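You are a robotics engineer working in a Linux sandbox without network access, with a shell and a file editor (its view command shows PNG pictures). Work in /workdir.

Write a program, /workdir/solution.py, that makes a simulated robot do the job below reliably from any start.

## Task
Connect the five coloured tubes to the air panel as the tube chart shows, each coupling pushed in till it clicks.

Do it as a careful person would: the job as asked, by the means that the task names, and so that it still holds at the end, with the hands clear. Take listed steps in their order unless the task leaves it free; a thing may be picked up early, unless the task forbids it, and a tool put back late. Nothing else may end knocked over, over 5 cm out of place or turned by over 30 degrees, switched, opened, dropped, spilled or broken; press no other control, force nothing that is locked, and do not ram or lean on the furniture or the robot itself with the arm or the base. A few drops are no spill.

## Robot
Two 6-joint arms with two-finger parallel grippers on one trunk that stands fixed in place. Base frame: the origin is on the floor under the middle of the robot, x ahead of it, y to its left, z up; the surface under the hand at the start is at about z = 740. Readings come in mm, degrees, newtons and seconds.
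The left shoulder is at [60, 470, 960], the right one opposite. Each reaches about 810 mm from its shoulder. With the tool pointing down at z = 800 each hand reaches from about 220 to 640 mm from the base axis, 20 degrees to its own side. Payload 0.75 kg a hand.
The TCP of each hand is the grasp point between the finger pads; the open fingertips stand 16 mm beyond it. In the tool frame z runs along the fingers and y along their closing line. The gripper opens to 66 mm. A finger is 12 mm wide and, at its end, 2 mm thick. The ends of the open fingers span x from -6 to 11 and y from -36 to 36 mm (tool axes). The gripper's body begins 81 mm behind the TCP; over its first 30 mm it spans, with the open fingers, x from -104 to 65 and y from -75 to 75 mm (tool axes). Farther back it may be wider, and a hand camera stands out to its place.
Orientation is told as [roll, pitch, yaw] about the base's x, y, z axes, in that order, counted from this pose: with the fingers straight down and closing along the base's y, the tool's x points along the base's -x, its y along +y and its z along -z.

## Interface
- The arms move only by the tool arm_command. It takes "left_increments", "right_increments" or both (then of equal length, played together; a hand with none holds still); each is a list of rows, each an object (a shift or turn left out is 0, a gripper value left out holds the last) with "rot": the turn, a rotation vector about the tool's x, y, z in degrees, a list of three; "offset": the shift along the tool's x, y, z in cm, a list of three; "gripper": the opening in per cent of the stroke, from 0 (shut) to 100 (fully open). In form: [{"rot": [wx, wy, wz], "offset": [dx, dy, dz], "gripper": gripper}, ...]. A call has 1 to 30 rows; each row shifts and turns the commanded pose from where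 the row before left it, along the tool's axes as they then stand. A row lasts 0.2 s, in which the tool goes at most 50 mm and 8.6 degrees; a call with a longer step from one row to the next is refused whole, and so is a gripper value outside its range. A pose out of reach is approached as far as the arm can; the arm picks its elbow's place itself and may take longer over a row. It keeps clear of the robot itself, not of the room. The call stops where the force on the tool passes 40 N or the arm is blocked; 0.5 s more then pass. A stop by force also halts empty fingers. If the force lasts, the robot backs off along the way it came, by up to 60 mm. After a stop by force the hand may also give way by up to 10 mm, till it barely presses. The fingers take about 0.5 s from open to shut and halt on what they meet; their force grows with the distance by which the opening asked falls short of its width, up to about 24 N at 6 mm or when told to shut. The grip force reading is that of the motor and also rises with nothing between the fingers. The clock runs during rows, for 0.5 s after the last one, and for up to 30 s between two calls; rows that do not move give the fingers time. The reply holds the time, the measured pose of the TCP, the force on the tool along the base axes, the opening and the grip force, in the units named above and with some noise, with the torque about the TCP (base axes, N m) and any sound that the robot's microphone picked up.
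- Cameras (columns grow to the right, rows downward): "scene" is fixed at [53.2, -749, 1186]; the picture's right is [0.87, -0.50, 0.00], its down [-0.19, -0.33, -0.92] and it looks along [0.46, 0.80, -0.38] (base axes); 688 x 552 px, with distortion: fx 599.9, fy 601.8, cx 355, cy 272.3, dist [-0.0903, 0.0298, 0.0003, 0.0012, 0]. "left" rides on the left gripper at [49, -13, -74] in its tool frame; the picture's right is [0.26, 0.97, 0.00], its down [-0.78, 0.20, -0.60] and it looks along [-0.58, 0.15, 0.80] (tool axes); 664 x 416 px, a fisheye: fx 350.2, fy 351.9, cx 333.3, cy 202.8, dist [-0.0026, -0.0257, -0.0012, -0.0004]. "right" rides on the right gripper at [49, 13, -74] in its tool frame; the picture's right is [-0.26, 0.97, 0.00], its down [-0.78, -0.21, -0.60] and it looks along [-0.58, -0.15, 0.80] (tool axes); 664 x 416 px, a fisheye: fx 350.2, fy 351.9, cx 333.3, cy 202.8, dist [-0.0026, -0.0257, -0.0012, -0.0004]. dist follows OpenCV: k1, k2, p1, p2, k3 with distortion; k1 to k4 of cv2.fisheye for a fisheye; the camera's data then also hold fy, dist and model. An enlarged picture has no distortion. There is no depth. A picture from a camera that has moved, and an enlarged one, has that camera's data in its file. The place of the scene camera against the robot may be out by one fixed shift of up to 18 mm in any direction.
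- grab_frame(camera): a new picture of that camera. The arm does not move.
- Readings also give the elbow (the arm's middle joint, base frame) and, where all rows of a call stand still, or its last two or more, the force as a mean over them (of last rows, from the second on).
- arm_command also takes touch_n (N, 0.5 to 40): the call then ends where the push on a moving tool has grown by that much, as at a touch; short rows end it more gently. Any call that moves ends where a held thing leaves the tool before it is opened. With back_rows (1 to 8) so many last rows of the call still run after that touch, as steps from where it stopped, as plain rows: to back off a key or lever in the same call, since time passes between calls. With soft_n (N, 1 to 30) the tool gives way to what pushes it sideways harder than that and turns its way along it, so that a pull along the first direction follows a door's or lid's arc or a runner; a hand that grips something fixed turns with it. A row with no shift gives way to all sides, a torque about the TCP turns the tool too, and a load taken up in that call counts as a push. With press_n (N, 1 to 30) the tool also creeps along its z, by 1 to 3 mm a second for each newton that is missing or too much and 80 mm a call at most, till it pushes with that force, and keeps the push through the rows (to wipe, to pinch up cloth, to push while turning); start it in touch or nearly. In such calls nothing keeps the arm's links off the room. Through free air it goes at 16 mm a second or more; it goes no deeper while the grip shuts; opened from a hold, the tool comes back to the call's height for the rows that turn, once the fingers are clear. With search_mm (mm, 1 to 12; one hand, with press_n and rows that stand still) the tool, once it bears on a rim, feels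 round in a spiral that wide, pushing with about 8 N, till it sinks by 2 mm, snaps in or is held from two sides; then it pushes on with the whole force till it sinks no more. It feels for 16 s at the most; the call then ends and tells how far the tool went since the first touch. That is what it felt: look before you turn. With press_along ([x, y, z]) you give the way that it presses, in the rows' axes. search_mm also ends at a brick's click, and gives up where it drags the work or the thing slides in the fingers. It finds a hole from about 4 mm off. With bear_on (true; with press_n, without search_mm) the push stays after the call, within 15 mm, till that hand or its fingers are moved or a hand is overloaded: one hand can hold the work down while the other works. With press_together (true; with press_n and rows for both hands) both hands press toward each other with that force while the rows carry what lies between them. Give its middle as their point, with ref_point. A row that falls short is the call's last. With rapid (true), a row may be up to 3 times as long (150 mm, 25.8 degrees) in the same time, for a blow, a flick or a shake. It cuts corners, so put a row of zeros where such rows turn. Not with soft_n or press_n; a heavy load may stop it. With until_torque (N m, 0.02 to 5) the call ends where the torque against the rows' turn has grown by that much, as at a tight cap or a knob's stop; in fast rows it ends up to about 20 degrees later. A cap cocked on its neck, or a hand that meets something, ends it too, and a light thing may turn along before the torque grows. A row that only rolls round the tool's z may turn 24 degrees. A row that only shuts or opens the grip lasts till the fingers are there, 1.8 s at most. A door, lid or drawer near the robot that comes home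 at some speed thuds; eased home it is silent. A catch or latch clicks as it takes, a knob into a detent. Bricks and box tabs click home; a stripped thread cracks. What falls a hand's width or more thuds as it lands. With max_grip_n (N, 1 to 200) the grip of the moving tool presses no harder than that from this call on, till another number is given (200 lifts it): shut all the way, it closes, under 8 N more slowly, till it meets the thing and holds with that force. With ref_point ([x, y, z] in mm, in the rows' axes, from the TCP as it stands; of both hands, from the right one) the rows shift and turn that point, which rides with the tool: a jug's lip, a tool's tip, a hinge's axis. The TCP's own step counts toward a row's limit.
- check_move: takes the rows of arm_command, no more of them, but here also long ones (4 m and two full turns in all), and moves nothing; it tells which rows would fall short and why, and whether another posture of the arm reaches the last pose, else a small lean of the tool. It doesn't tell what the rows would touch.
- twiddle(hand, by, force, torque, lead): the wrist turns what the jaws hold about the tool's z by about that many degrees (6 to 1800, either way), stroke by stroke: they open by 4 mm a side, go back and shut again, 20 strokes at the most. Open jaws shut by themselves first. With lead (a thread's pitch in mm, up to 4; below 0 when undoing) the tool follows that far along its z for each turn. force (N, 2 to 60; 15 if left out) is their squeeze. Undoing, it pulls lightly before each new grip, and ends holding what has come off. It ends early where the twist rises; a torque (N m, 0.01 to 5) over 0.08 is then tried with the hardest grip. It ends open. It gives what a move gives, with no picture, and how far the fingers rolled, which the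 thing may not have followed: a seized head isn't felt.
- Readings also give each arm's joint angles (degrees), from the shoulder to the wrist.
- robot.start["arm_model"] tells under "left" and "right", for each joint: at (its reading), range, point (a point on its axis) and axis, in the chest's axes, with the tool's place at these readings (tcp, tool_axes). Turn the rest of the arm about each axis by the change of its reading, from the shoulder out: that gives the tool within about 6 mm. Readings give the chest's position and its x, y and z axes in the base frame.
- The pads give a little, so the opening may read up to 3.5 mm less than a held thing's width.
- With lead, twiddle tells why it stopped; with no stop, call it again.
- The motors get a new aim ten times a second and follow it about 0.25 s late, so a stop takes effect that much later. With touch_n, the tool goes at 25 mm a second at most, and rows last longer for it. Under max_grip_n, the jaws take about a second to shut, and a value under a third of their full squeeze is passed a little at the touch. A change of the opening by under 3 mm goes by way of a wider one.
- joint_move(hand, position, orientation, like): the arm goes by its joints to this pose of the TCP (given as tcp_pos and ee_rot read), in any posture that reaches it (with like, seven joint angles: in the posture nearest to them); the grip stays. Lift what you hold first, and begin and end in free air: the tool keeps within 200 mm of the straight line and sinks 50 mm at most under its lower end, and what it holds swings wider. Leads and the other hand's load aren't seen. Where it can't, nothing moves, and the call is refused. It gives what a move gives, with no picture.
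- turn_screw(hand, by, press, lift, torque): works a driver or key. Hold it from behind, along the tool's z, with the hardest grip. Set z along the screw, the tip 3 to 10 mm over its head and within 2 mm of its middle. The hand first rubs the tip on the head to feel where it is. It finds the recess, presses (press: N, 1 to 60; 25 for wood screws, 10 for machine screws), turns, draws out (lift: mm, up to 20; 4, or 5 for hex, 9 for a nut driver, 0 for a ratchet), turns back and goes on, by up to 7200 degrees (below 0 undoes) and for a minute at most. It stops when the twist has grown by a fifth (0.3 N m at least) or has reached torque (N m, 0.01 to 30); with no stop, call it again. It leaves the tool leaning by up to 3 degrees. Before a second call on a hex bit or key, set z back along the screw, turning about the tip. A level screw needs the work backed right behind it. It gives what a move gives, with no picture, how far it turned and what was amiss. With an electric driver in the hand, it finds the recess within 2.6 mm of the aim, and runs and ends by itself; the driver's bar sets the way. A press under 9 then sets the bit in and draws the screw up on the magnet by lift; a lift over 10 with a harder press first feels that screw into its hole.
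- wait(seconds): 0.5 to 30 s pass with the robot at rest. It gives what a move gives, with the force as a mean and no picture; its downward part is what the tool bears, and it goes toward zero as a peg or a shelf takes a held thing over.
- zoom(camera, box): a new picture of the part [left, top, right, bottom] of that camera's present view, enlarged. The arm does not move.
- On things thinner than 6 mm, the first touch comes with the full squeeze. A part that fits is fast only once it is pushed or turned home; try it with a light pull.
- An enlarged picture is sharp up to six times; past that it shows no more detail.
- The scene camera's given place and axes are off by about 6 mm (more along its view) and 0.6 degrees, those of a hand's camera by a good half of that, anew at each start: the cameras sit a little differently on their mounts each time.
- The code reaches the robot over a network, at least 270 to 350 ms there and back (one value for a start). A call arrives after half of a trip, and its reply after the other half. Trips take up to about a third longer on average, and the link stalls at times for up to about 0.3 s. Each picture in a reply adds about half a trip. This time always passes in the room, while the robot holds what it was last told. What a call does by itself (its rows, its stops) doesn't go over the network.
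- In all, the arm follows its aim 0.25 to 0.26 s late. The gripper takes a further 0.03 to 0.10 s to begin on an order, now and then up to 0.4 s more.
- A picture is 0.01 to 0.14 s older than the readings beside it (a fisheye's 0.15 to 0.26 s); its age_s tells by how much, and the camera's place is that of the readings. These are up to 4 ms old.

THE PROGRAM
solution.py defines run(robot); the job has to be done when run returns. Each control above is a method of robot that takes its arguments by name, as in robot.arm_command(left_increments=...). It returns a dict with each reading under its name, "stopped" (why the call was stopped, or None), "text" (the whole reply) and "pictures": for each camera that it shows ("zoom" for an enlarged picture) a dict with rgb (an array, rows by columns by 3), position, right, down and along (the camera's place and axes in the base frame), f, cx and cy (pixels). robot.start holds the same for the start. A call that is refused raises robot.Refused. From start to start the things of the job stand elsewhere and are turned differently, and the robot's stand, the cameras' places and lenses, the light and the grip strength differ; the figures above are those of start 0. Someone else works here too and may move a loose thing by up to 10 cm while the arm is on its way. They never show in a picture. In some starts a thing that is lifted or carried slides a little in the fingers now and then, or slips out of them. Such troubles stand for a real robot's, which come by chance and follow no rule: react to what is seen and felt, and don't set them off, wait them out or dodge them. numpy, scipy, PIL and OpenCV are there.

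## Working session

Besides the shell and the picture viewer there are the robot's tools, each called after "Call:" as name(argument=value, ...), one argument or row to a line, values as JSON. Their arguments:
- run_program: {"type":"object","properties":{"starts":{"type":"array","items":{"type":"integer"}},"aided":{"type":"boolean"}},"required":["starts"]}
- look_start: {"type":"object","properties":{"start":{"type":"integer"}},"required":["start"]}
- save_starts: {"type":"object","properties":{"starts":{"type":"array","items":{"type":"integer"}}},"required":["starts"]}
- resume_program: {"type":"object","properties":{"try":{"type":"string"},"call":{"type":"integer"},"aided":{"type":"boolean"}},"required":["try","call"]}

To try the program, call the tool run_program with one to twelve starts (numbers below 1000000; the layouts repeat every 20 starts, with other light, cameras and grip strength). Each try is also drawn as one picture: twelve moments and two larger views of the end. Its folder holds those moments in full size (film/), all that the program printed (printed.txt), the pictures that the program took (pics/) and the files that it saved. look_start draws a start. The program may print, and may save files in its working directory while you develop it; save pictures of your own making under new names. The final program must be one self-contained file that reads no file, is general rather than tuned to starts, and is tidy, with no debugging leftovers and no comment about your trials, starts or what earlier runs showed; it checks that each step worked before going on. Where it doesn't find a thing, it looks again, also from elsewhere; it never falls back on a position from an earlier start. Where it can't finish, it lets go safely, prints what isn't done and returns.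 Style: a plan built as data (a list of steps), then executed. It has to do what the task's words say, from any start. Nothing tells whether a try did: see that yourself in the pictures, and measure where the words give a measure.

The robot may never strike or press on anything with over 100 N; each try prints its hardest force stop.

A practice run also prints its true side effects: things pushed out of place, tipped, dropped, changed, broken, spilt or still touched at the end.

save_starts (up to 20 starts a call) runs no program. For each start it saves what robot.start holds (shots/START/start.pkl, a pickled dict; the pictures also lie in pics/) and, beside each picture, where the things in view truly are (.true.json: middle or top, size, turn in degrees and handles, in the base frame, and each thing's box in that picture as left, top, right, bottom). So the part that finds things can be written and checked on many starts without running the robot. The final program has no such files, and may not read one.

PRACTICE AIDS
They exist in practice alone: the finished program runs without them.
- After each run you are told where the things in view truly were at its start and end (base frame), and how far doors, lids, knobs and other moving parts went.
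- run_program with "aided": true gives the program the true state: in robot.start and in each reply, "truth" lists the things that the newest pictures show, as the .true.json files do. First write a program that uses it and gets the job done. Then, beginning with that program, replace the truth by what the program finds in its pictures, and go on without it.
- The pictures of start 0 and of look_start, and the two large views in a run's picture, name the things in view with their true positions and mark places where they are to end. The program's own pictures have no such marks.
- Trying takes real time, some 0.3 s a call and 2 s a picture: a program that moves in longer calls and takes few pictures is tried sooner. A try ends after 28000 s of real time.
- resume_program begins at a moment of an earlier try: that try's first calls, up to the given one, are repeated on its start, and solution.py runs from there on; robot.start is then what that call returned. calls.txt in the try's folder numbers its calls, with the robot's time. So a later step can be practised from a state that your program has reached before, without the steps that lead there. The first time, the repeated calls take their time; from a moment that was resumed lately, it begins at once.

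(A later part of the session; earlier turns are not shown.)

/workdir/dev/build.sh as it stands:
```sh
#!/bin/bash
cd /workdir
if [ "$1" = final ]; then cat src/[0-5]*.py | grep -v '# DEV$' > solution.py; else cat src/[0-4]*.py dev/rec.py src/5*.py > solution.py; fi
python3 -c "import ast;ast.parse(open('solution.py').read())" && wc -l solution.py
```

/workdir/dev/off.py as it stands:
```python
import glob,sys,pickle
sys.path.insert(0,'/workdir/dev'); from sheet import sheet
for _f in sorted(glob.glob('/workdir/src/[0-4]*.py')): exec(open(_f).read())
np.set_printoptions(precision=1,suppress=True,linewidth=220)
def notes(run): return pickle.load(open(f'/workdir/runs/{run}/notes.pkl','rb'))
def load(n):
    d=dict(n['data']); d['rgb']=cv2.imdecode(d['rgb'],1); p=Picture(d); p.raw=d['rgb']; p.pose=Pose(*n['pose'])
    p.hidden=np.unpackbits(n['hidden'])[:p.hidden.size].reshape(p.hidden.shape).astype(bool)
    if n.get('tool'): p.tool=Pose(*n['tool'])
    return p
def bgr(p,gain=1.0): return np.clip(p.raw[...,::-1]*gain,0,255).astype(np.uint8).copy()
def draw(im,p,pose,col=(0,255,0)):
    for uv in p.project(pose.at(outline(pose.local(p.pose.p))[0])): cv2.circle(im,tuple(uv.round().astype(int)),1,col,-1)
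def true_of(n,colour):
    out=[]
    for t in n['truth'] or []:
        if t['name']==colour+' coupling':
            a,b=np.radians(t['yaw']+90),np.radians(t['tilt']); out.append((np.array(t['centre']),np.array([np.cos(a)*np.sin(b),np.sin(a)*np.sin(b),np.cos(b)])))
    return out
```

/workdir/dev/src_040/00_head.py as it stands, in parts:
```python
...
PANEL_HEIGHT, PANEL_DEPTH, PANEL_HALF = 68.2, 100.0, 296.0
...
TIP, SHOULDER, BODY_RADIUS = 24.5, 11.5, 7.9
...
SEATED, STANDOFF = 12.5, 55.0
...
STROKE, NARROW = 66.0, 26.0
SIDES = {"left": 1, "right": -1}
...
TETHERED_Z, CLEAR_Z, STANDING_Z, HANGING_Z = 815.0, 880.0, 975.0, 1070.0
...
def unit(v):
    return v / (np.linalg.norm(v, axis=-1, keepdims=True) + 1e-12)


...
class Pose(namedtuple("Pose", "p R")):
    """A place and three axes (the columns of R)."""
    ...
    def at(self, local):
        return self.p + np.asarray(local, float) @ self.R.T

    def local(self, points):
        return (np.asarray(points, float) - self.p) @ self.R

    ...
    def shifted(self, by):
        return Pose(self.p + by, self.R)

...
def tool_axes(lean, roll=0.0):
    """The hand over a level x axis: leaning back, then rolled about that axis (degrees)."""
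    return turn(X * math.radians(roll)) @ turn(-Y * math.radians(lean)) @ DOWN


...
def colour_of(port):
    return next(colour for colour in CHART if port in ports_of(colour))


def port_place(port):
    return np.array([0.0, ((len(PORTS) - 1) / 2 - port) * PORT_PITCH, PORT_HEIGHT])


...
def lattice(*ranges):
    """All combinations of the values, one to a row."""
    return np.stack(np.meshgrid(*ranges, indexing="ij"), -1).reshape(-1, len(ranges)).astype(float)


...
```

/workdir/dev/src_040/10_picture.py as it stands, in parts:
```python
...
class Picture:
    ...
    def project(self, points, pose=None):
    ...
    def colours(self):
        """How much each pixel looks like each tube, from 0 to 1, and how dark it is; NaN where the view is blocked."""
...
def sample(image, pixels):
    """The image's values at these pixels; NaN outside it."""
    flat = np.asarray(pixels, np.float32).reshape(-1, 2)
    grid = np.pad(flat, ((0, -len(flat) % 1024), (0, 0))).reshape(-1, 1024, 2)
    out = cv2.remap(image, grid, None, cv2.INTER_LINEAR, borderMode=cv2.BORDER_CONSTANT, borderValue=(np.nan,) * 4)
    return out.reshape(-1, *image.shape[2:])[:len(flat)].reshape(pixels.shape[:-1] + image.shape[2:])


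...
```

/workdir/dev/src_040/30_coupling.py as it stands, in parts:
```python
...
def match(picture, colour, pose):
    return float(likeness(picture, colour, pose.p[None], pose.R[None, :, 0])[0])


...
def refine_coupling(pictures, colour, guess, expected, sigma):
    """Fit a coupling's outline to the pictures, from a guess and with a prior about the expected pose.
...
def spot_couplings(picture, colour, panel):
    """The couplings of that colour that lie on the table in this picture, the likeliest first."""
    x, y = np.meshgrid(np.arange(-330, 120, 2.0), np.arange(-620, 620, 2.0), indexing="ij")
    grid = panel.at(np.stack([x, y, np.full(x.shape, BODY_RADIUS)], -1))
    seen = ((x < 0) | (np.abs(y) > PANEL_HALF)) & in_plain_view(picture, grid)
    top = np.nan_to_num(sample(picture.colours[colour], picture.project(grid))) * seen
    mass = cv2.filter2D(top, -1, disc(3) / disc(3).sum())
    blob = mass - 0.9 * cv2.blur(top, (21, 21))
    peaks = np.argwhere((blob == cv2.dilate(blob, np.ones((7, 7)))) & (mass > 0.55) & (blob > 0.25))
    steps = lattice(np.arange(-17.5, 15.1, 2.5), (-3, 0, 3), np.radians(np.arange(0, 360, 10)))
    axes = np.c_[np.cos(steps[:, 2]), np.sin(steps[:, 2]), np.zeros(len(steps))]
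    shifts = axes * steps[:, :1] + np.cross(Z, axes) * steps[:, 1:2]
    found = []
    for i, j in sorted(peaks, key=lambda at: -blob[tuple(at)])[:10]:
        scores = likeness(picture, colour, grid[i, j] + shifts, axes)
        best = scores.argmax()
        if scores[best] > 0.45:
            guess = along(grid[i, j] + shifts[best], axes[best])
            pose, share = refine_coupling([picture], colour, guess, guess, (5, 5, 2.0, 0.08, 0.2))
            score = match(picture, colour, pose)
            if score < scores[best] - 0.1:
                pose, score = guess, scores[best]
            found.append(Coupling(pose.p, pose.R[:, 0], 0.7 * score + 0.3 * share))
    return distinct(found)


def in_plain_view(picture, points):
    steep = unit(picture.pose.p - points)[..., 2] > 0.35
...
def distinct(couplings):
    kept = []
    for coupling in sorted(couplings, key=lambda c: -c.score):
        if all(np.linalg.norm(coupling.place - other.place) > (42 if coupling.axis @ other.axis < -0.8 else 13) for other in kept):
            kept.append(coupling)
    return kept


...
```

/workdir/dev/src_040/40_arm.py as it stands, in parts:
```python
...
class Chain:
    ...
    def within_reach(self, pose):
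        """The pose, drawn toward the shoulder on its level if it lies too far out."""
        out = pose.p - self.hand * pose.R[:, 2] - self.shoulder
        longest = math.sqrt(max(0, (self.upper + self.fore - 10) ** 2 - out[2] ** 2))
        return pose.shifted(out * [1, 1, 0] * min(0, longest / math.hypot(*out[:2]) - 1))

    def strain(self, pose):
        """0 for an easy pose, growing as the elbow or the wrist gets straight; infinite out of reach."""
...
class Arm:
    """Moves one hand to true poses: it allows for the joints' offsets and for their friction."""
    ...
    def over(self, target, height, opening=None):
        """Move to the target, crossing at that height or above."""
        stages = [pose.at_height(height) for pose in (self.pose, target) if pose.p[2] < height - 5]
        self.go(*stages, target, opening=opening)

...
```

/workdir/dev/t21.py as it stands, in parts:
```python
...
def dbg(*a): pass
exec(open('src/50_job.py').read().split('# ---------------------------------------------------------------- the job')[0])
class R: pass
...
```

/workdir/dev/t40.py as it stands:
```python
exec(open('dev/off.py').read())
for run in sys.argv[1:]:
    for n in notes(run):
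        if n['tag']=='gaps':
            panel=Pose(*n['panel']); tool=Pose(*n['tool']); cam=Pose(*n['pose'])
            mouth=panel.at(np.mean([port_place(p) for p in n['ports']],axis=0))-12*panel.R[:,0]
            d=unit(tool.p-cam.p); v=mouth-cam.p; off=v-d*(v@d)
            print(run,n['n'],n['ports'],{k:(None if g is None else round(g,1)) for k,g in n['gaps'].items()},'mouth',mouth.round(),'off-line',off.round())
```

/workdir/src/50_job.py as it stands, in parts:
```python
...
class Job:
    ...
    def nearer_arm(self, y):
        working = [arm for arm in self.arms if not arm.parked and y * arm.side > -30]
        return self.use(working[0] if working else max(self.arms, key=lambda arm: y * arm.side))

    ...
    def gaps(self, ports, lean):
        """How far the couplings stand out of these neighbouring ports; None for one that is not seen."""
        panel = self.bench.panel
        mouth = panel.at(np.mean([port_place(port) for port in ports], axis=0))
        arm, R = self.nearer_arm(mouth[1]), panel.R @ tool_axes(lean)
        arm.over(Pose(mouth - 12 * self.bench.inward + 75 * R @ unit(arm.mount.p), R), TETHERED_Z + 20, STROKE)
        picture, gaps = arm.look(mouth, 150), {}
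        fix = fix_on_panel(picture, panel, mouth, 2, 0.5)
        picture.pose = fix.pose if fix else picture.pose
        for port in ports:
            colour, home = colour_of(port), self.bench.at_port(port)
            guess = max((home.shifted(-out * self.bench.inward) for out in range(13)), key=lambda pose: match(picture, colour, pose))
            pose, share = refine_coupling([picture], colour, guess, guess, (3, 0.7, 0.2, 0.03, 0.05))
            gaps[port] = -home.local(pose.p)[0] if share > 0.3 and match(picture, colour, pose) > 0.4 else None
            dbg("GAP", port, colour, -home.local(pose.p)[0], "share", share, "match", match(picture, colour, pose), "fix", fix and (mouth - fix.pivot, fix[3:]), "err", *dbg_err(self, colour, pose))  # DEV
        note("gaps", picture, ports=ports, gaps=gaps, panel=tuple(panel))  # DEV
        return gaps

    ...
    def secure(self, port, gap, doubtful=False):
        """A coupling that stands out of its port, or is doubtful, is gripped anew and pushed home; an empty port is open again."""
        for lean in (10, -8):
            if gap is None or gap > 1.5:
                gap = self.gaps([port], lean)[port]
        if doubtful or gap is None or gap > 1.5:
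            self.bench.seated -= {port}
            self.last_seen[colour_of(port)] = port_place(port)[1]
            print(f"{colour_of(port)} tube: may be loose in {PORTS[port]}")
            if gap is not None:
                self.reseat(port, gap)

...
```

```bash
cd /workdir && python3 - <<'E'
p='src/50_job.py'; s=open(p).read()
old='''        arm, R = self.nearer_arm(mouth[1]), panel.R @ tool_axes(lean)
        arm.over(Pose(mouth - 12 * self.bench.inward + 75 * R @ unit(arm.mount.p), R), TETHERED_Z + 20, STROKE)
'''
new='''        arm = self.nearer_arm(mouth[1])
        for more in range(0, 13):
            R = panel.R @ tool_axes(lean + more, -arm.side * 2 * more)
            view = Pose(mouth - 12 * self.bench.inward + 75 * R @ unit(arm.mount.p), R)
            if arm.chain.strain(view) < np.inf:
                break
        arm.over(view, TETHERED_Z + 20, STROKE)
'''
assert old in s; s=s.replace(old,new)
old='''                gap = self.gaps([port], lean)[port]
'''
new='''                gap = min({gap, self.gaps([port], lean)[port]} - {None}, default=None)
'''
assert old in s; s=s.replace(old,new)
open(p,'w').write(s)
p='src/30_coupling.py'; s=open(p).read()
old='''    x, y = np.meshgrid(np.arange(-330, 120, 2.0), np.arange(-620, 620, 2.0), indexing="ij")
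    grid = panel.at(np.stack([x, y, np.full(x.shape, BODY_RADIUS)], -1))
    seen = ((x < 0) | (np.abs(y) > PANEL_HALF)) & in_plain_view(picture, grid)
    top = np.nan_to_num(sample(picture.colours[colour], picture.project(grid))) * seen
'''
new='''    def beside_panel(points):
        x, y, _ = np.moveaxis(panel.local(points), -1, 0)
        return (x < 0) | (np.abs(y) > PANEL_HALF)

    grid = panel.at(lattice(np.arange(-330, 120, 2), np.arange(-620, 620, 2), [BODY_RADIUS])).reshape(225, -1, 3)
    top = np.nan_to_num(sample(picture.colours[colour], picture.project(grid))) * beside_panel(grid) * in_plain_view(picture, grid)
'''
assert old in s; s=s.replace(old,new)
old='''    return distinct(found)


def in_plain_view'''
new='''    return distinct([coupling for coupling in found if beside_panel(coupling.place)])


def in_plain_view'''
assert old in s; s=s.replace(old,new)
open(p,'w').write(s)
E
cat > dev/t41.py <<'E'
exec(open('dev/off.py').read())
st=pickle.load(open(sorted(glob.glob('shots/*/start.pkl'))[0],'rb'))
class R: start=st
arms=[Arm(R,h) for h in SIDES]
for arm in arms:
  for x in (500,550,560):
    for y in (-30,0,40):
      out=[]
      for lean in (0,10,-8):
        mouth=np.array([x,y*arm.side,780.])
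        for more in range(13):
            Rm=tool_axes(lean+more,-arm.side*2*more); view=Pose(mouth-12*X+75*Rm@unit(arm.mount.p),Rm)
            if arm.chain.strain(view)<np.inf: break
        out.append((more, round(view.at(lattice([0],(-36,36),[16]))[:,2].min()), round(np.linalg.norm(arm.chain.within_reach(view).p-view.p))))
      print(arm.hand,x,y,out)
E
python3 dev/t41.py
```

```text
left 500 -30 [(6, 815, 0), (3, 813, 0), (8, 817, 0)]
left 500 0 [(3, 821, 0), (1, 816, 0), (6, 821, 0)]
left 500 40 [(0, 826, 0), (0, 818, 0), (3, 826, 0)]
left 550 -30 [(9, 809, 0), (6, 807, 0), (12, 809, 0)]
left 550 0 [(7, 813, 0), (4, 811, 0), (9, 815, 0)]
left 550 40 [(4, 819, 0), (1, 816, 0), (7, 819, 0)]
left 560 -30 [(10, 807, 0), (7, 805, 0), (12, 809, 0)]
left 560 0 [(8, 811, 0), (4, 811, 0), (10, 813, 0)]
left 560 40 [(5, 817, 0), (1, 816, 0), (7, 819, 0)]
right 500 -30 [(6, 815, 0), (3, 812, 0), (8, 817, 0)]
right 500 0 [(3, 820, 0), (0, 818, 0), (6, 821, 0)]
right 500 40 [(0, 826, 0), (0, 818, 0), (3, 826, 0)]
right 550 -30 [(9, 809, 0), (6, 806, 0), (12, 808, 0)]
right 550 0 [(7, 813, 0), (4, 810, 0), (9, 815, 0)]
right 550 40 [(4, 819, 0), (0, 818, 0), (7, 819, 0)]
right 560 -30 [(10, 807, 0), (7, 804, 0), (12, 808, 0)]
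right 560 0 [(7, 813, 0), (4, 810, 0), (10, 813, 0)]
right 560 40 [(5, 817, 0), (1, 816, 0), (7, 819, 0)]
```

```bash
cd /workdir && cat > dev/t42.py <<'E'
exec(open('dev/off.py').read())
from multiprocessing import Pool
def work(run):
    out=[]
    try: N=notes(run)
    except Exception: return out
    for n in N:
        if n['tag']!='gaps': continue
        p=load(n); panel=Pose(*n['panel'])
        for port in n['ports']:
            colour=colour_of(port); home=panel@Pose(port_place(port)+X*(SEATED-TIP),np.eye(3))
            guess=max((home.shifted(-o*panel.R[:,0]) for o in range(13)),key=lambda q:match(p,colour,q))
            row=[]
            for sig in [(3,0.7,0.2,0.03,0.05),(3,0.7,0.2,0.004,0.05),(3,0.7,0.05,0.002,0.03)]:
                pose,share=refine_coupling([p],colour,guess,guess,sig)
                row.append((-home.local(pose.p)[0],share,match(p,colour,pose)))
            out.append((run,n['n'],port,colour,np.array(row)))
    return out
import os
runs=[r for r in sorted(os.listdir('runs')) if r[:3] in('022','023','029','032','038','039','052')]
with Pool(4) as P: R=sum(P.map(work,runs),[])
A=np.array([r[4] for r in R]); ok=(A[:,0,2]>0.4)&(A[:,0,1]>0.3)
np.set_printoptions(precision=2)
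for k in range(3): print(k,np.percentile(A[ok,k,0],[0,1,5,25,50,75,90]))
for r in R:
    if r[4][0,2]>0.4 and (np.abs(r[4][:,0]+0.3).max()>1.5): print(r[:4],r[4][:,0],r[4][:,1])
E
nproc; python3 dev/t42.py
```

```text
2
0 [-3.47 -3.15 -0.99 -0.72 -0.39  0.02  0.51]
1 [-1.41 -1.14 -0.85 -0.64 -0.42  0.04  0.45]
2 [-1.17 -1.08 -0.88 -0.65 -0.46  0.01  0.44]
('022_start102', 534, 5, 'red') [-3.34 -0.83 -1.04] [0.71 0.75 0.74]
('022_start106', 534, 4, 'green') [7.51 5.97 6.14] [0.67 0.68 0.65]
('022_start106', 534, 5, 'red') [4.57 5.41 5.59] [0.86 0.8  0.8 ]
('022_start111', 519, 5, 'red') [-3.47 -0.81 -1.12] [0.65 0.73 0.71]
('022_start118', 538, 8, 'red') [2.28 2.52 2.39] [0.78 0.79 0.76]
('022_start118', 540, 8, 'red') [2.31 2.42 2.17] [0.75 0.73 0.75]
('022_start118', 542, 8, 'red') [2.53 2.58 2.65] [0.88 0.89 0.88]
('023_start100', 209, 1, 'yellow') [3.68 3.5  3.14] [0.74 0.73 0.7 ]
('023_start100', 211, 1, 'yellow') [3.2  3.24 3.2 ] [0.91 0.92 0.92]
('023_start100', 448, 4, 'green') [4.82 4.87 5.26] [0.87 0.87 0.86]
('023_start100', 450, 4, 'green') [5.03 5.06 5.26] [0.81 0.82 0.81]
('023_start100', 660, 5, 'red') [-3.32 -0.79 -1.05] [0.72 0.76 0.75]
('023_start113', 251, 1, 'yellow') [4.4  4.25 3.84] [0.76 0.77 0.75]
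('023_start113', 253, 1, 'yellow') [4.07 4.21 4.09] [0.91 0.91 0.9 ]
('023_start113', 454, 4, 'green') [3.99 3.89 3.99] [0.88 0.88 0.86]
('023_start113', 456, 4, 'green') [3.93 3.74 3.92] [0.79 0.76 0.72]
('023_start118', 255, 7, 'green') [4.15 3.94 4.27] [0.89 0.87 0.83]
('023_start118', 257, 7, 'green') [4.9  4.64 4.87] [0.72 0.77 0.65]
('023_start118', 440, 8, 'red') [4.53 4.54 4.35] [0.86 0.85 0.86]
('023_start118', 442, 8, 'red') [4.5  4.64 4.73] [0.91 0.9  0.9 ]
('029_start148', 576, 3, 'yellow') [-2.96 -0.44 -0.71] [0.5  0.64 0.6 ]
('029_start158', 540, 3, 'yellow') [-3.31 -0.33 -0.6 ] [0.5  0.66 0.64]
('038_start200615', 236, 7, 'green') [2.19 1.77 1.93] [0.9  0.87 0.8 ]
('038_start200615', 238, 7, 'green') [2.5  2.27 2.42] [0.97 0.92 0.9 ]
('039_start204', 545, 3, 'yellow') [-3.16 -0.52 -0.77] [0.52 0.67 0.64]
('039_start204', 547, 1, 'yellow') [-2.7  -0.51 -0.71] [0.59 0.69 0.68]
('039_start205', 526, 8, 'red') [-2.62 -0.84 -1.02] [0.68 0.62 0.65]
('039_start207', 566, 3, 'yellow') [1.6  1.34 0.98] [0.62 0.61 0.58]
('039_start207', 573, 3, 'yellow') [1.6  1.42 1.03] [0.65 0.66 0.62]
('039_start207', 575, 3, 'yellow') [1.21 0.85 0.71] [0.53 0.49 0.49]
('039_start216', 640, 3, 'yellow') [-3.12 -0.43 -0.7 ] [0.58 0.68 0.68]
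('052_start230', 565, 3, 'yellow') [2.29 2.02 1.68] [0.66 0.66 0.63]
('052_start230', 572, 3, 'yellow') [2.3  1.98 1.64] [0.71 0.68 0.67]
('052_start232', 534, 5, 'red') [-3.44 -0.82 -1.13] [0.65 0.73 0.7 ]
('052_start233', 539, 3, 'yellow') [-3.06 -0.59 -0.81] [0.5  0.65 0.64]
('052_start300244', 502, 3, 'yellow') [-3.11 -0.57 -0.77] [0.62 0.72 0.71]
```

```bash
cd /workdir && python3 - <<'E'
p='src/50_job.py'; s=open(p).read()
old='(3, 0.7, 0.2, 0.03, 0.05)'
if old in s:
    s=s.replace(old,'(3, 0.7, 0.05, 0.002, 0.03)'); open(p,'w').write(s)
E
diff -r dev/src_040 src; dev/build.sh
```

```text
diff -r dev/src_040/30_coupling.py src/30_coupling.py
105,108c105,110
<     x, y = np.meshgrid(np.arange(-330, 120, 2.0), np.arange(-620, 620, 2.0), indexing="ij")
<     grid = panel.at(np.stack([x, y, np.full(x.shape, BODY_RADIUS)], -1))
<     seen = ((x < 0) | (np.abs(y) > PANEL_HALF)) & in_plain_view(picture, grid)
<     top = np.nan_to_num(sample(picture.colours[colour], picture.project(grid))) * seen
---
>     def beside_panel(points):
>         x, y, _ = np.moveaxis(panel.local(points), -1, 0)
>         return (x < 0) | (np.abs(y) > PANEL_HALF)
> 
>     grid = panel.at(lattice(np.arange(-330, 120, 2), np.arange(-620, 620, 2), [BODY_RADIUS])).reshape(225, -1, 3)
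>     top = np.nan_to_num(sample(picture.colours[colour], picture.project(grid))) * beside_panel(grid) * in_plain_view(picture, grid)
126c128
<     return distinct(found)
---
>     return distinct([coupling for coupling in found if beside_panel(coupling.place)])
diff -r dev/src_040/45_plan.py src/45_plan.py
8a9
>     FINGERTIPS = lattice(FINGER[0, 1:3], (-NARROW / 2, NARROW / 2), FINGER[:1, 0])
34a36,39
>     def sunk(self, tool, clearance):
>         """How far the hand has to rise for its open fingertips to be that clear of the table."""
>         return max(0, TABLE_Z + clearance - tool.at(self.FINGERTIPS)[:, 2].min())
> 
38d42
<         tips = lattice(FINGER[0, 1:3], (-NARROW / 2, NARROW / 2), FINGER[:1, 0])
42,43c46
<             sunk = max(0, TABLE_Z + 0.7 - tool.at(tips)[:, 2].min())
<             tool = tool.shifted(R[:, 2] * sunk / min(R[2, 2], -0.1))
---
>             tool = tool.shifted(R[:, 2] * self.sunk(tool, 0.7) / min(R[2, 2], -0.1))
diff -r dev/src_040/50_job.py src/50_job.py
337a338
>         dbg("  opened", arm.force)  # DEV
361a363
>         target = target.shifted(self.bench.sunk(target, 4) * Z)
363a366
>         dbg("  laid", self.bench.panel.local(target.p), "roll", round(math.degrees(math.asin(target.R[2, 1]))), "raised", (target @ held).p[2] - spot.p[2], arm.force)  # DEV
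445,446c448,454
<         arm, R = self.nearer_arm(mouth[1]), panel.R @ tool_axes(lean)
<         arm.over(Pose(mouth - 12 * self.bench.inward + 75 * R @ unit(arm.mount.p), R), TETHERED_Z + 20, STROKE)
---
>         arm = self.nearer_arm(mouth[1])
>         for more in range(0, 13):
>             R = panel.R @ tool_axes(lean + more, -arm.side * 2 * more)
>             view = Pose(mouth - 12 * self.bench.inward + 75 * R @ unit(arm.mount.p), R)
>             if arm.chain.strain(view) < np.inf:
>                 break
>         arm.over(view, TETHERED_Z + 20, STROKE)
453c461
<             pose, share = refine_coupling([picture], colour, guess, guess, (3, 0.7, 0.2, 0.03, 0.05))
---
>             pose, share = refine_coupling([picture], colour, guess, guess, (3, 0.7, 0.05, 0.002, 0.03))
473c481
<                 gap = self.gaps([port], lean)[port]
---
>                 gap = min({gap, self.gaps([port], lean)[port]} - {None}, default=None)
1867 solution.py
```

```bash
cd /workdir && python3 - <<'E'
p='src/50_job.py'; s=open(p).read()
s=s.replace('for more in range(0, 13):','for more in range(13):'); open(p,'w').write(s)
p='src/30_coupling.py'; s=open(p).read()
old='''    grid = panel.at(lattice(np.arange(-330, 120, 2), np.arange(-620, 620, 2), [BODY_RADIUS])).reshape(225, -1, 3)
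'''
new='''    rows, columns = np.arange(-330, 120, 2), np.arange(-620, 620, 2)
    grid = panel.at(lattice(rows, columns, [BODY_RADIUS])).reshape(len(rows), len(columns), 3)
'''
assert old in s; open(p,'w').write(s.replace(old,new))
E
dev/build.sh
```

```text
1868 solution.py
```

Call:
run_program(
  starts=[230,232,234,237],
  aided=true,
)

```text
start 230: the program ran to its end; ended at 942 s after 576 calls; force stops 0; side effects: none; picture: runs/053_start230/film.png
truly, at the start (base frame, mm): blue tube middle [348.0, 34.0, 744.0]; blue coupling middle [437.0, 97.0, 748.0], turned -76.0 degrees; blue coupling middle [456.0, 19.0, 748.0], turned -76.0 degrees; yellow tube middle [324.0, -164.0, 747.0]; yellow coupling middle [418.0, -108.0, 749.0], turned -80.0 degrees; yellow coupling middle [431.0, -193.0, 748.0], turned -84.0 degrees; green tube middle [409.0, 232.0, 744.0]; green coupling middle [517.0, 219.0, 748.0], turned -118.0 degrees; green coupling middle [479.0, 149.0, 748.0], turned -118.0 degrees; red tube middle [370.0, -359.0, 744.0]; red coupling middle [474.0, -392.0, 748.0], turned -129.0 degrees; red coupling middle [423.0, -454.0, 748.0], turned -129.0 degrees; black tube middle [381.0, -97.0, 744.0]; black coupling middle [480.0, -45.0, 748.0], turned -83.0 degrees; black coupling middle [484.0, -126.0, 748.0], turned -82.0 degrees
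truly, at the end (base frame, mm): blue tube middle [438.0, 92.0, 769.0]; blue coupling middle [538.0, 148.0, 780.0], turned -89.0 degrees; blue coupling middle [538.0, 38.0, 780.0], turned -90.0 degrees; yellow tube middle [439.0, 36.0, 767.0]; yellow coupling middle [538.0, 92.0, 780.0], turned -89.0 degrees; yellow coupling middle [538.0, -18.0, 780.0], turned -89.0 degrees; green tube middle [442.0, -155.0, 771.0]; green coupling middle [537.0, -72.0, 780.0], turned -90.0 degrees; green coupling middle [538.0, -237.0, 780.0], turned -91.0 degrees; red tube middle [453.0, -213.0, 779.0]; red coupling middle [538.0, -291.0, 780.0], turned -92.0 degrees; red coupling middle [538.0, -128.0, 780.0], turned -88.0 degrees; black tube middle [444.0, -264.0, 764.0]; black coupling middle [538.0, -183.0, 780.0], turned -89.0 degrees; black coupling middle [538.0, -347.0, 780.0], turned -91.0 degrees
black tube: clicked into COUNTER IN
black tube: clicked into MIXER OUT
yellow tube: clicked into DRYER OUT
yellow tube: clicked into FILTER IN
blue tube: clicked into AIR OUT
blue tube: clicked into DRYER IN
green tube: clicked into METER IN
green tube: clicked into FILTER OUT
red tube: clicked into METER OUT
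red tube: clicked into MIXER IN
All five tubes are connected.

start 232: the program ran to its end; ended at 890 s after 551 calls; force stops 0; side effects: none; picture: runs/053_start232/film.png
truly, at the start (base frame, mm): blue tube middle [392.0, 104.0, 744.0]; blue coupling middle [476.0, 174.0, 748.0], turned -72.0 degrees; blue coupling middle [501.0, 98.0, 748.0], turned -72.0 degrees; yellow tube middle [381.0, -158.0, 744.0]; yellow coupling middle [478.0, -108.0, 748.0], turned -84.0 degrees; yellow coupling middle [486.0, -187.0, 748.0], turned -84.0 degrees; green tube middle [435.0, 303.0, 744.0]; green coupling middle [498.0, 392.0, 748.0], turned -57.0 degrees; green coupling middle [542.0, 325.0, 748.0], turned -57.0 degrees; red tube middle [421.0, -383.0, 744.0]; red coupling middle [511.0, -322.0, 748.0], turned -77.0 degrees; red coupling middle [529.0, -400.0, 748.0], turned -77.0 degrees; black tube middle [355.0, -3.0, 744.0]; black coupling middle [455.0, 39.0, 748.0], turned -89.0 degrees; black coupling middle [456.0, -41.0, 748.0], turned -89.0 degrees
truly, at the end (base frame, mm): blue tube middle [439.0, 193.0, 769.0]; blue coupling middle [538.0, 247.0, 780.0], turned -90.0 degrees; blue coupling middle [538.0, 138.0, 780.0], turned -90.0 degrees; yellow tube middle [438.0, 137.0, 770.0]; yellow coupling middle [538.0, 192.0, 780.0], turned -89.0 degrees; yellow coupling middle [537.0, 82.0, 780.0], turned -89.0 degrees; green tube middle [443.0, -55.0, 766.0]; green coupling middle [538.0, 27.0, 780.0], turned -89.0 degrees; green coupling middle [537.0, -137.0, 780.0], turned -91.0 degrees; red tube middle [455.0, -114.0, 781.0]; red coupling middle [538.0, -192.0, 780.0], turned -92.0 degrees; red coupling middle [538.0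, -28.0, 780.0], turned -88.0 degrees; black tube middle [442.0, -164.0, 768.0]; black coupling middle [537.0, -83.0, 780.0], turned -89.0 degrees; black coupling middle [537.0, -247.0, 780.0], turned -91.0 degrees
blue tube: clicked into DRYER IN
blue tube: clicked into AIR OUT
yellow tube: clicked into DRYER OUT
yellow tube: clicked into FILTER IN
green tube: clicked into METER IN
green tube: clicked into FILTER OUT
black tube: clicked into MIXER OUT
black tube: clicked into COUNTER IN
red tube: clicked into METER OUT
red tube: clicked into MIXER IN
All five tubes are connected.

start 234: the program ran to its end; ended at 861 s after 545 calls; force stops 0; side effects: none; picture: runs/053_start234/film.png
truly, at the start (base frame, mm): blue tube middle [277.0, 40.0, 747.0]; blue coupling middle [381.0, 83.0, 748.0], turned -90.0 degrees; blue coupling middle [374.0, -19.0, 749.0], turned -100.0 degrees; yellow tube middle [385.0, -135.0, 744.0]; yellow coupling middle [478.0, -77.0, 748.0], turned -80.0 degrees; yellow coupling middle [492.0, -156.0, 748.0], turned -80.0 degrees; green tube middle [400.0, 308.0, 744.0]; green coupling middle [503.0, 344.0, 748.0], turned -92.0 degrees; green coupling middle [500.0, 265.0, 748.0], turned -92.0 degrees; red tube middle [433.0, -377.0, 744.0]; red coupling middle [514.0, -304.0, 748.0], turned -70.0 degrees; red coupling middle [542.0, -379.0, 748.0], turned -70.0 degrees; black tube middle [339.0, 4.0, 744.0]; black coupling middle [440.0, 44.0, 748.0], turned -91.0 degrees; black coupling middle [439.0, -37.0, 748.0], turned -89.0 degrees
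truly, at the end (base frame, mm): blue tube middle [439.0, 194.0, 767.0]; blue coupling middle [538.0, 248.0, 780.0], turned -90.0 degrees; blue coupling middle [538.0, 138.0, 780.0], turned -90.0 degrees; yellow tube middle [439.0, 138.0, 768.0]; yellow coupling middle [538.0, 192.0, 780.0], turned -90.0 degrees; yellow coupling middle [538.0, 82.0, 780.0], turned -90.0 degrees; green tube middle [443.0, -55.0, 765.0]; green coupling middle [537.0, 27.0, 780.0], turned -89.0 degrees; green coupling middle [537.0, -137.0, 780.0], turned -91.0 degrees; red tube middle [454.0, -114.0, 780.0]; red coupling middle [538.0, -192.0, 780.0], turned -92.0 degrees; red coupling middle [538.0, -28.0, 780.0], turned -88.0 degrees; black tube middle [443.0, -163.0, 767.0]; black coupling middle [538.0, -83.0, 780.0], turned -89.0 degrees; black coupling middle [538.0, -247.0, 780.0], turned -91.0 degrees
blue tube: clicked into DRYER IN
blue tube: clicked into AIR OUT
yellow tube: clicked into DRYER OUT
yellow tube: clicked into FILTER IN
green tube: clicked into METER IN
green tube: clicked into FILTER OUT
black tube: clicked into MIXER OUT
black tube: clicked into COUNTER IN
red tube: clicked into METER OUT
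red tube: clicked into MIXER IN
All five tubes are connected.

start 237: the program ran to its end; ended at 1016 s after 622 calls; force stops 0; side effects: none; picture: runs/053_start237/film.png
truly, at the start (base frame, mm): blue tube middle [383.0, 42.0, 744.0]; blue coupling middle [482.0, 88.0, 748.0], turned -86.0 degrees; blue coupling middle [487.0, 9.0, 748.0], turned -86.0 degrees; yellow tube middle [340.0, -243.0, 744.0]; yellow coupling middle [441.0, -203.0, 748.0], turned -90.0 degrees; yellow coupling middle [441.0, -283.0, 748.0], turned -90.0 degrees; green tube middle [338.0, 174.0, 744.0]; green coupling middle [435.0, 224.0, 748.0], turned -84.0 degrees; green coupling middle [443.0, 144.0, 748.0], turned -84.0 degrees; red tube middle [298.0, -406.0, 744.0]; red coupling middle [381.0, -335.0, 748.0], turned -71.0 degrees; red coupling middle [406.0, -411.0, 748.0], turned -71.0 degrees; black tube middle [352.0, -82.0, 744.0]; black coupling middle [460.0, -72.0, 748.0], turned -106.0 degrees; black coupling middle [438.0, -148.0, 748.0], turned -106.0 degrees
truly, at the end (base frame, mm): blue tube middle [438.0, 92.0, 768.0]; blue coupling middle [538.0, 147.0, 780.0], turned -90.0 degrees; blue coupling middle [538.0, 37.0, 780.0], turned -89.0 degrees; yellow tube middle [438.0, 38.0, 770.0]; yellow coupling middle [538.0, 92.0, 780.0], turned -90.0 degrees; yellow coupling middle [537.0, -18.0, 780.0], turned -90.0 degrees; green tube middle [444.0, -155.0, 764.0]; green coupling middle [538.0, -73.0, 780.0], turned -89.0 degrees; green coupling middle [538.0, -237.0, 780.0], turned -91.0 degrees; red tube middle [453.0, -215.0, 780.0]; red coupling middle [538.0, -292.0, 780.0], turned -92.0 degrees; red coupling middle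 [538.0, -128.0, 780.0], turned -88.0 degrees; black tube middle [443.0, -263.0, 767.0]; black coupling middle [538.0, -183.0, 780.0], turned -89.0 degrees; black coupling middle [538.0, -347.0, 780.0], turned -91.0 degrees
blue tube: clicked into DRYER IN
blue tube: clicked into AIR OUT
yellow tube: clicked into DRYER OUT
yellow tube: clicked into FILTER IN
green tube: clicked into METER IN
green tube: clicked into FILTER OUT
black tube: clicked into MIXER OUT
black tube: clicked into COUNTER IN
red tube: clicked into METER OUT
red tube: clicked into MIXER IN
All five tubes are connected.
```

```bash
cd /workdir && grep -h GAP runs/053*/dbg.txt | awk '{print $1,$3,$4,$5,$7,$9}' | column -c 200; grep -h -E 'SETBACK|TUG|GIVING' runs/053*/dbg.txt; python3 dev/t40.py 053_start230 053_start232 053_start234 053_start237 | grep -E '\[2|\[3|\[4'
```

```text
053_start230 566 [4, 5] {4: np.float64(0.3), 5: np.float64(-0.0)} mouth [537. -95. 779.] off-line [-1.  1. -1.]
053_start230 568 [2, 3] {2: np.float64(-0.8), 3: np.float64(-0.1)} mouth [536.  15. 779.] off-line [-0.  3. -0.]
053_start232 541 [4, 5] {4: np.float64(-0.4), 5: np.float64(-0.5)} mouth [542.   2. 779.] off-line [-5.  2. -5.]
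053_start232 545 [2, 3] {2: np.float64(-0.7), 3: np.float64(0.1)} mouth [542. 112. 779.] off-line [ 3. -2.  1.]
053_start234 535 [4, 5] {4: np.float64(0.4), 5: np.float64(-0.4)} mouth [544.   4. 780.] off-line [-2. -3. -2.]
053_start234 539 [2, 3] {2: np.float64(0.3), 3: np.float64(-0.2)} mouth [543. 114. 780.] off-line [ 4. -6.  1.]
053_start237 612 [4, 5] {4: np.float64(-0.5), 5: np.float64(0.1)} mouth [ 538. -105.  780.] off-line [ 3. -1.  2.]
053_start237 614 [2, 3] {2: np.float64(-0.3), 3: np.float64(0.3)} mouth [538.   5. 780.] off-line [ 2. -1.  1.]bash: column: command not found
```

```bash
cd /workdir && grep -h GAP runs/053*/dbg.txt | awk '{printf "%s %s:%s(%s,%s)  ", $3,$4,$5,$7,$9; if (NR%5==0) print ""}'; dev/build.sh final && grep -n -E 'dbg|note\(|DEV|traceback|PUSH' solution.py; cp solution.py dev/final_054.py; rm -rf dev/src_054; cp -r src dev/src_054; python3 -m pyflakes solution.py 2>&1 | head; awk '{print length}' solution.py | sort -n | tail -3
```

```text
8 red:-0.11(0.78,0.94)  9 black:-0.48(0.92,0.81)  6 black:-0.48(0.93,0.77)  7 green:-0.63(0.85,0.98)  4 green:0.31(0.94,0.99)  
5 red:-0.04(0.72,0.91)  2 blue:-0.81(0.95,0.91)  3 yellow:-0.13(0.66,0.76)  0 blue:-0.61(0.92,0.97)  1 yellow:-0.58(0.68,0.86)  
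8 red:-0.49(0.77,0.97)  9 black:0.64(0.96,0.83)  6 black:0.52(0.83,0.89)  7 green:0.85(0.83,0.99)  4 green:-0.44(0.86,0.98)  
5 red:-0.52(0.73,0.86)  2 blue:-0.65(0.89,0.95)  3 yellow:0.15(0.72,0.86)  0 blue:-0.67(0.95,0.95)  1 yellow:-0.68(0.75,0.87)  
8 red:0.13(0.79,0.96)  9 black:0.06(0.96,0.87)  6 black:0.06(0.83,0.88)  7 green:0.49(0.87,0.99)  4 green:0.44(0.88,0.97)  
5 red:-0.36(0.73,0.81)  2 blue:0.26(0.91,0.95)  3 yellow:-0.23(0.73,0.86)  0 blue:-0.57(0.99,0.94)  1 yellow:-0.64(0.70,0.88)  
8 red:-0.03(0.76,0.88)  9 black:-0.36(0.95,0.76)  6 black:-0.12(0.96,0.82)  7 green:0.05(0.87,0.95)  4 green:-0.53(0.85,0.94)  
5 red:0.11(0.72,0.89)  2 blue:-0.27(0.94,0.91)  3 yellow:0.28(0.62,0.76)  0 blue:-0.59(0.86,0.93)  1 yellow:-0.72(0.61,0.83)  
1774 solution.py
python3.13: No module named pyflakes
141
142
148
```

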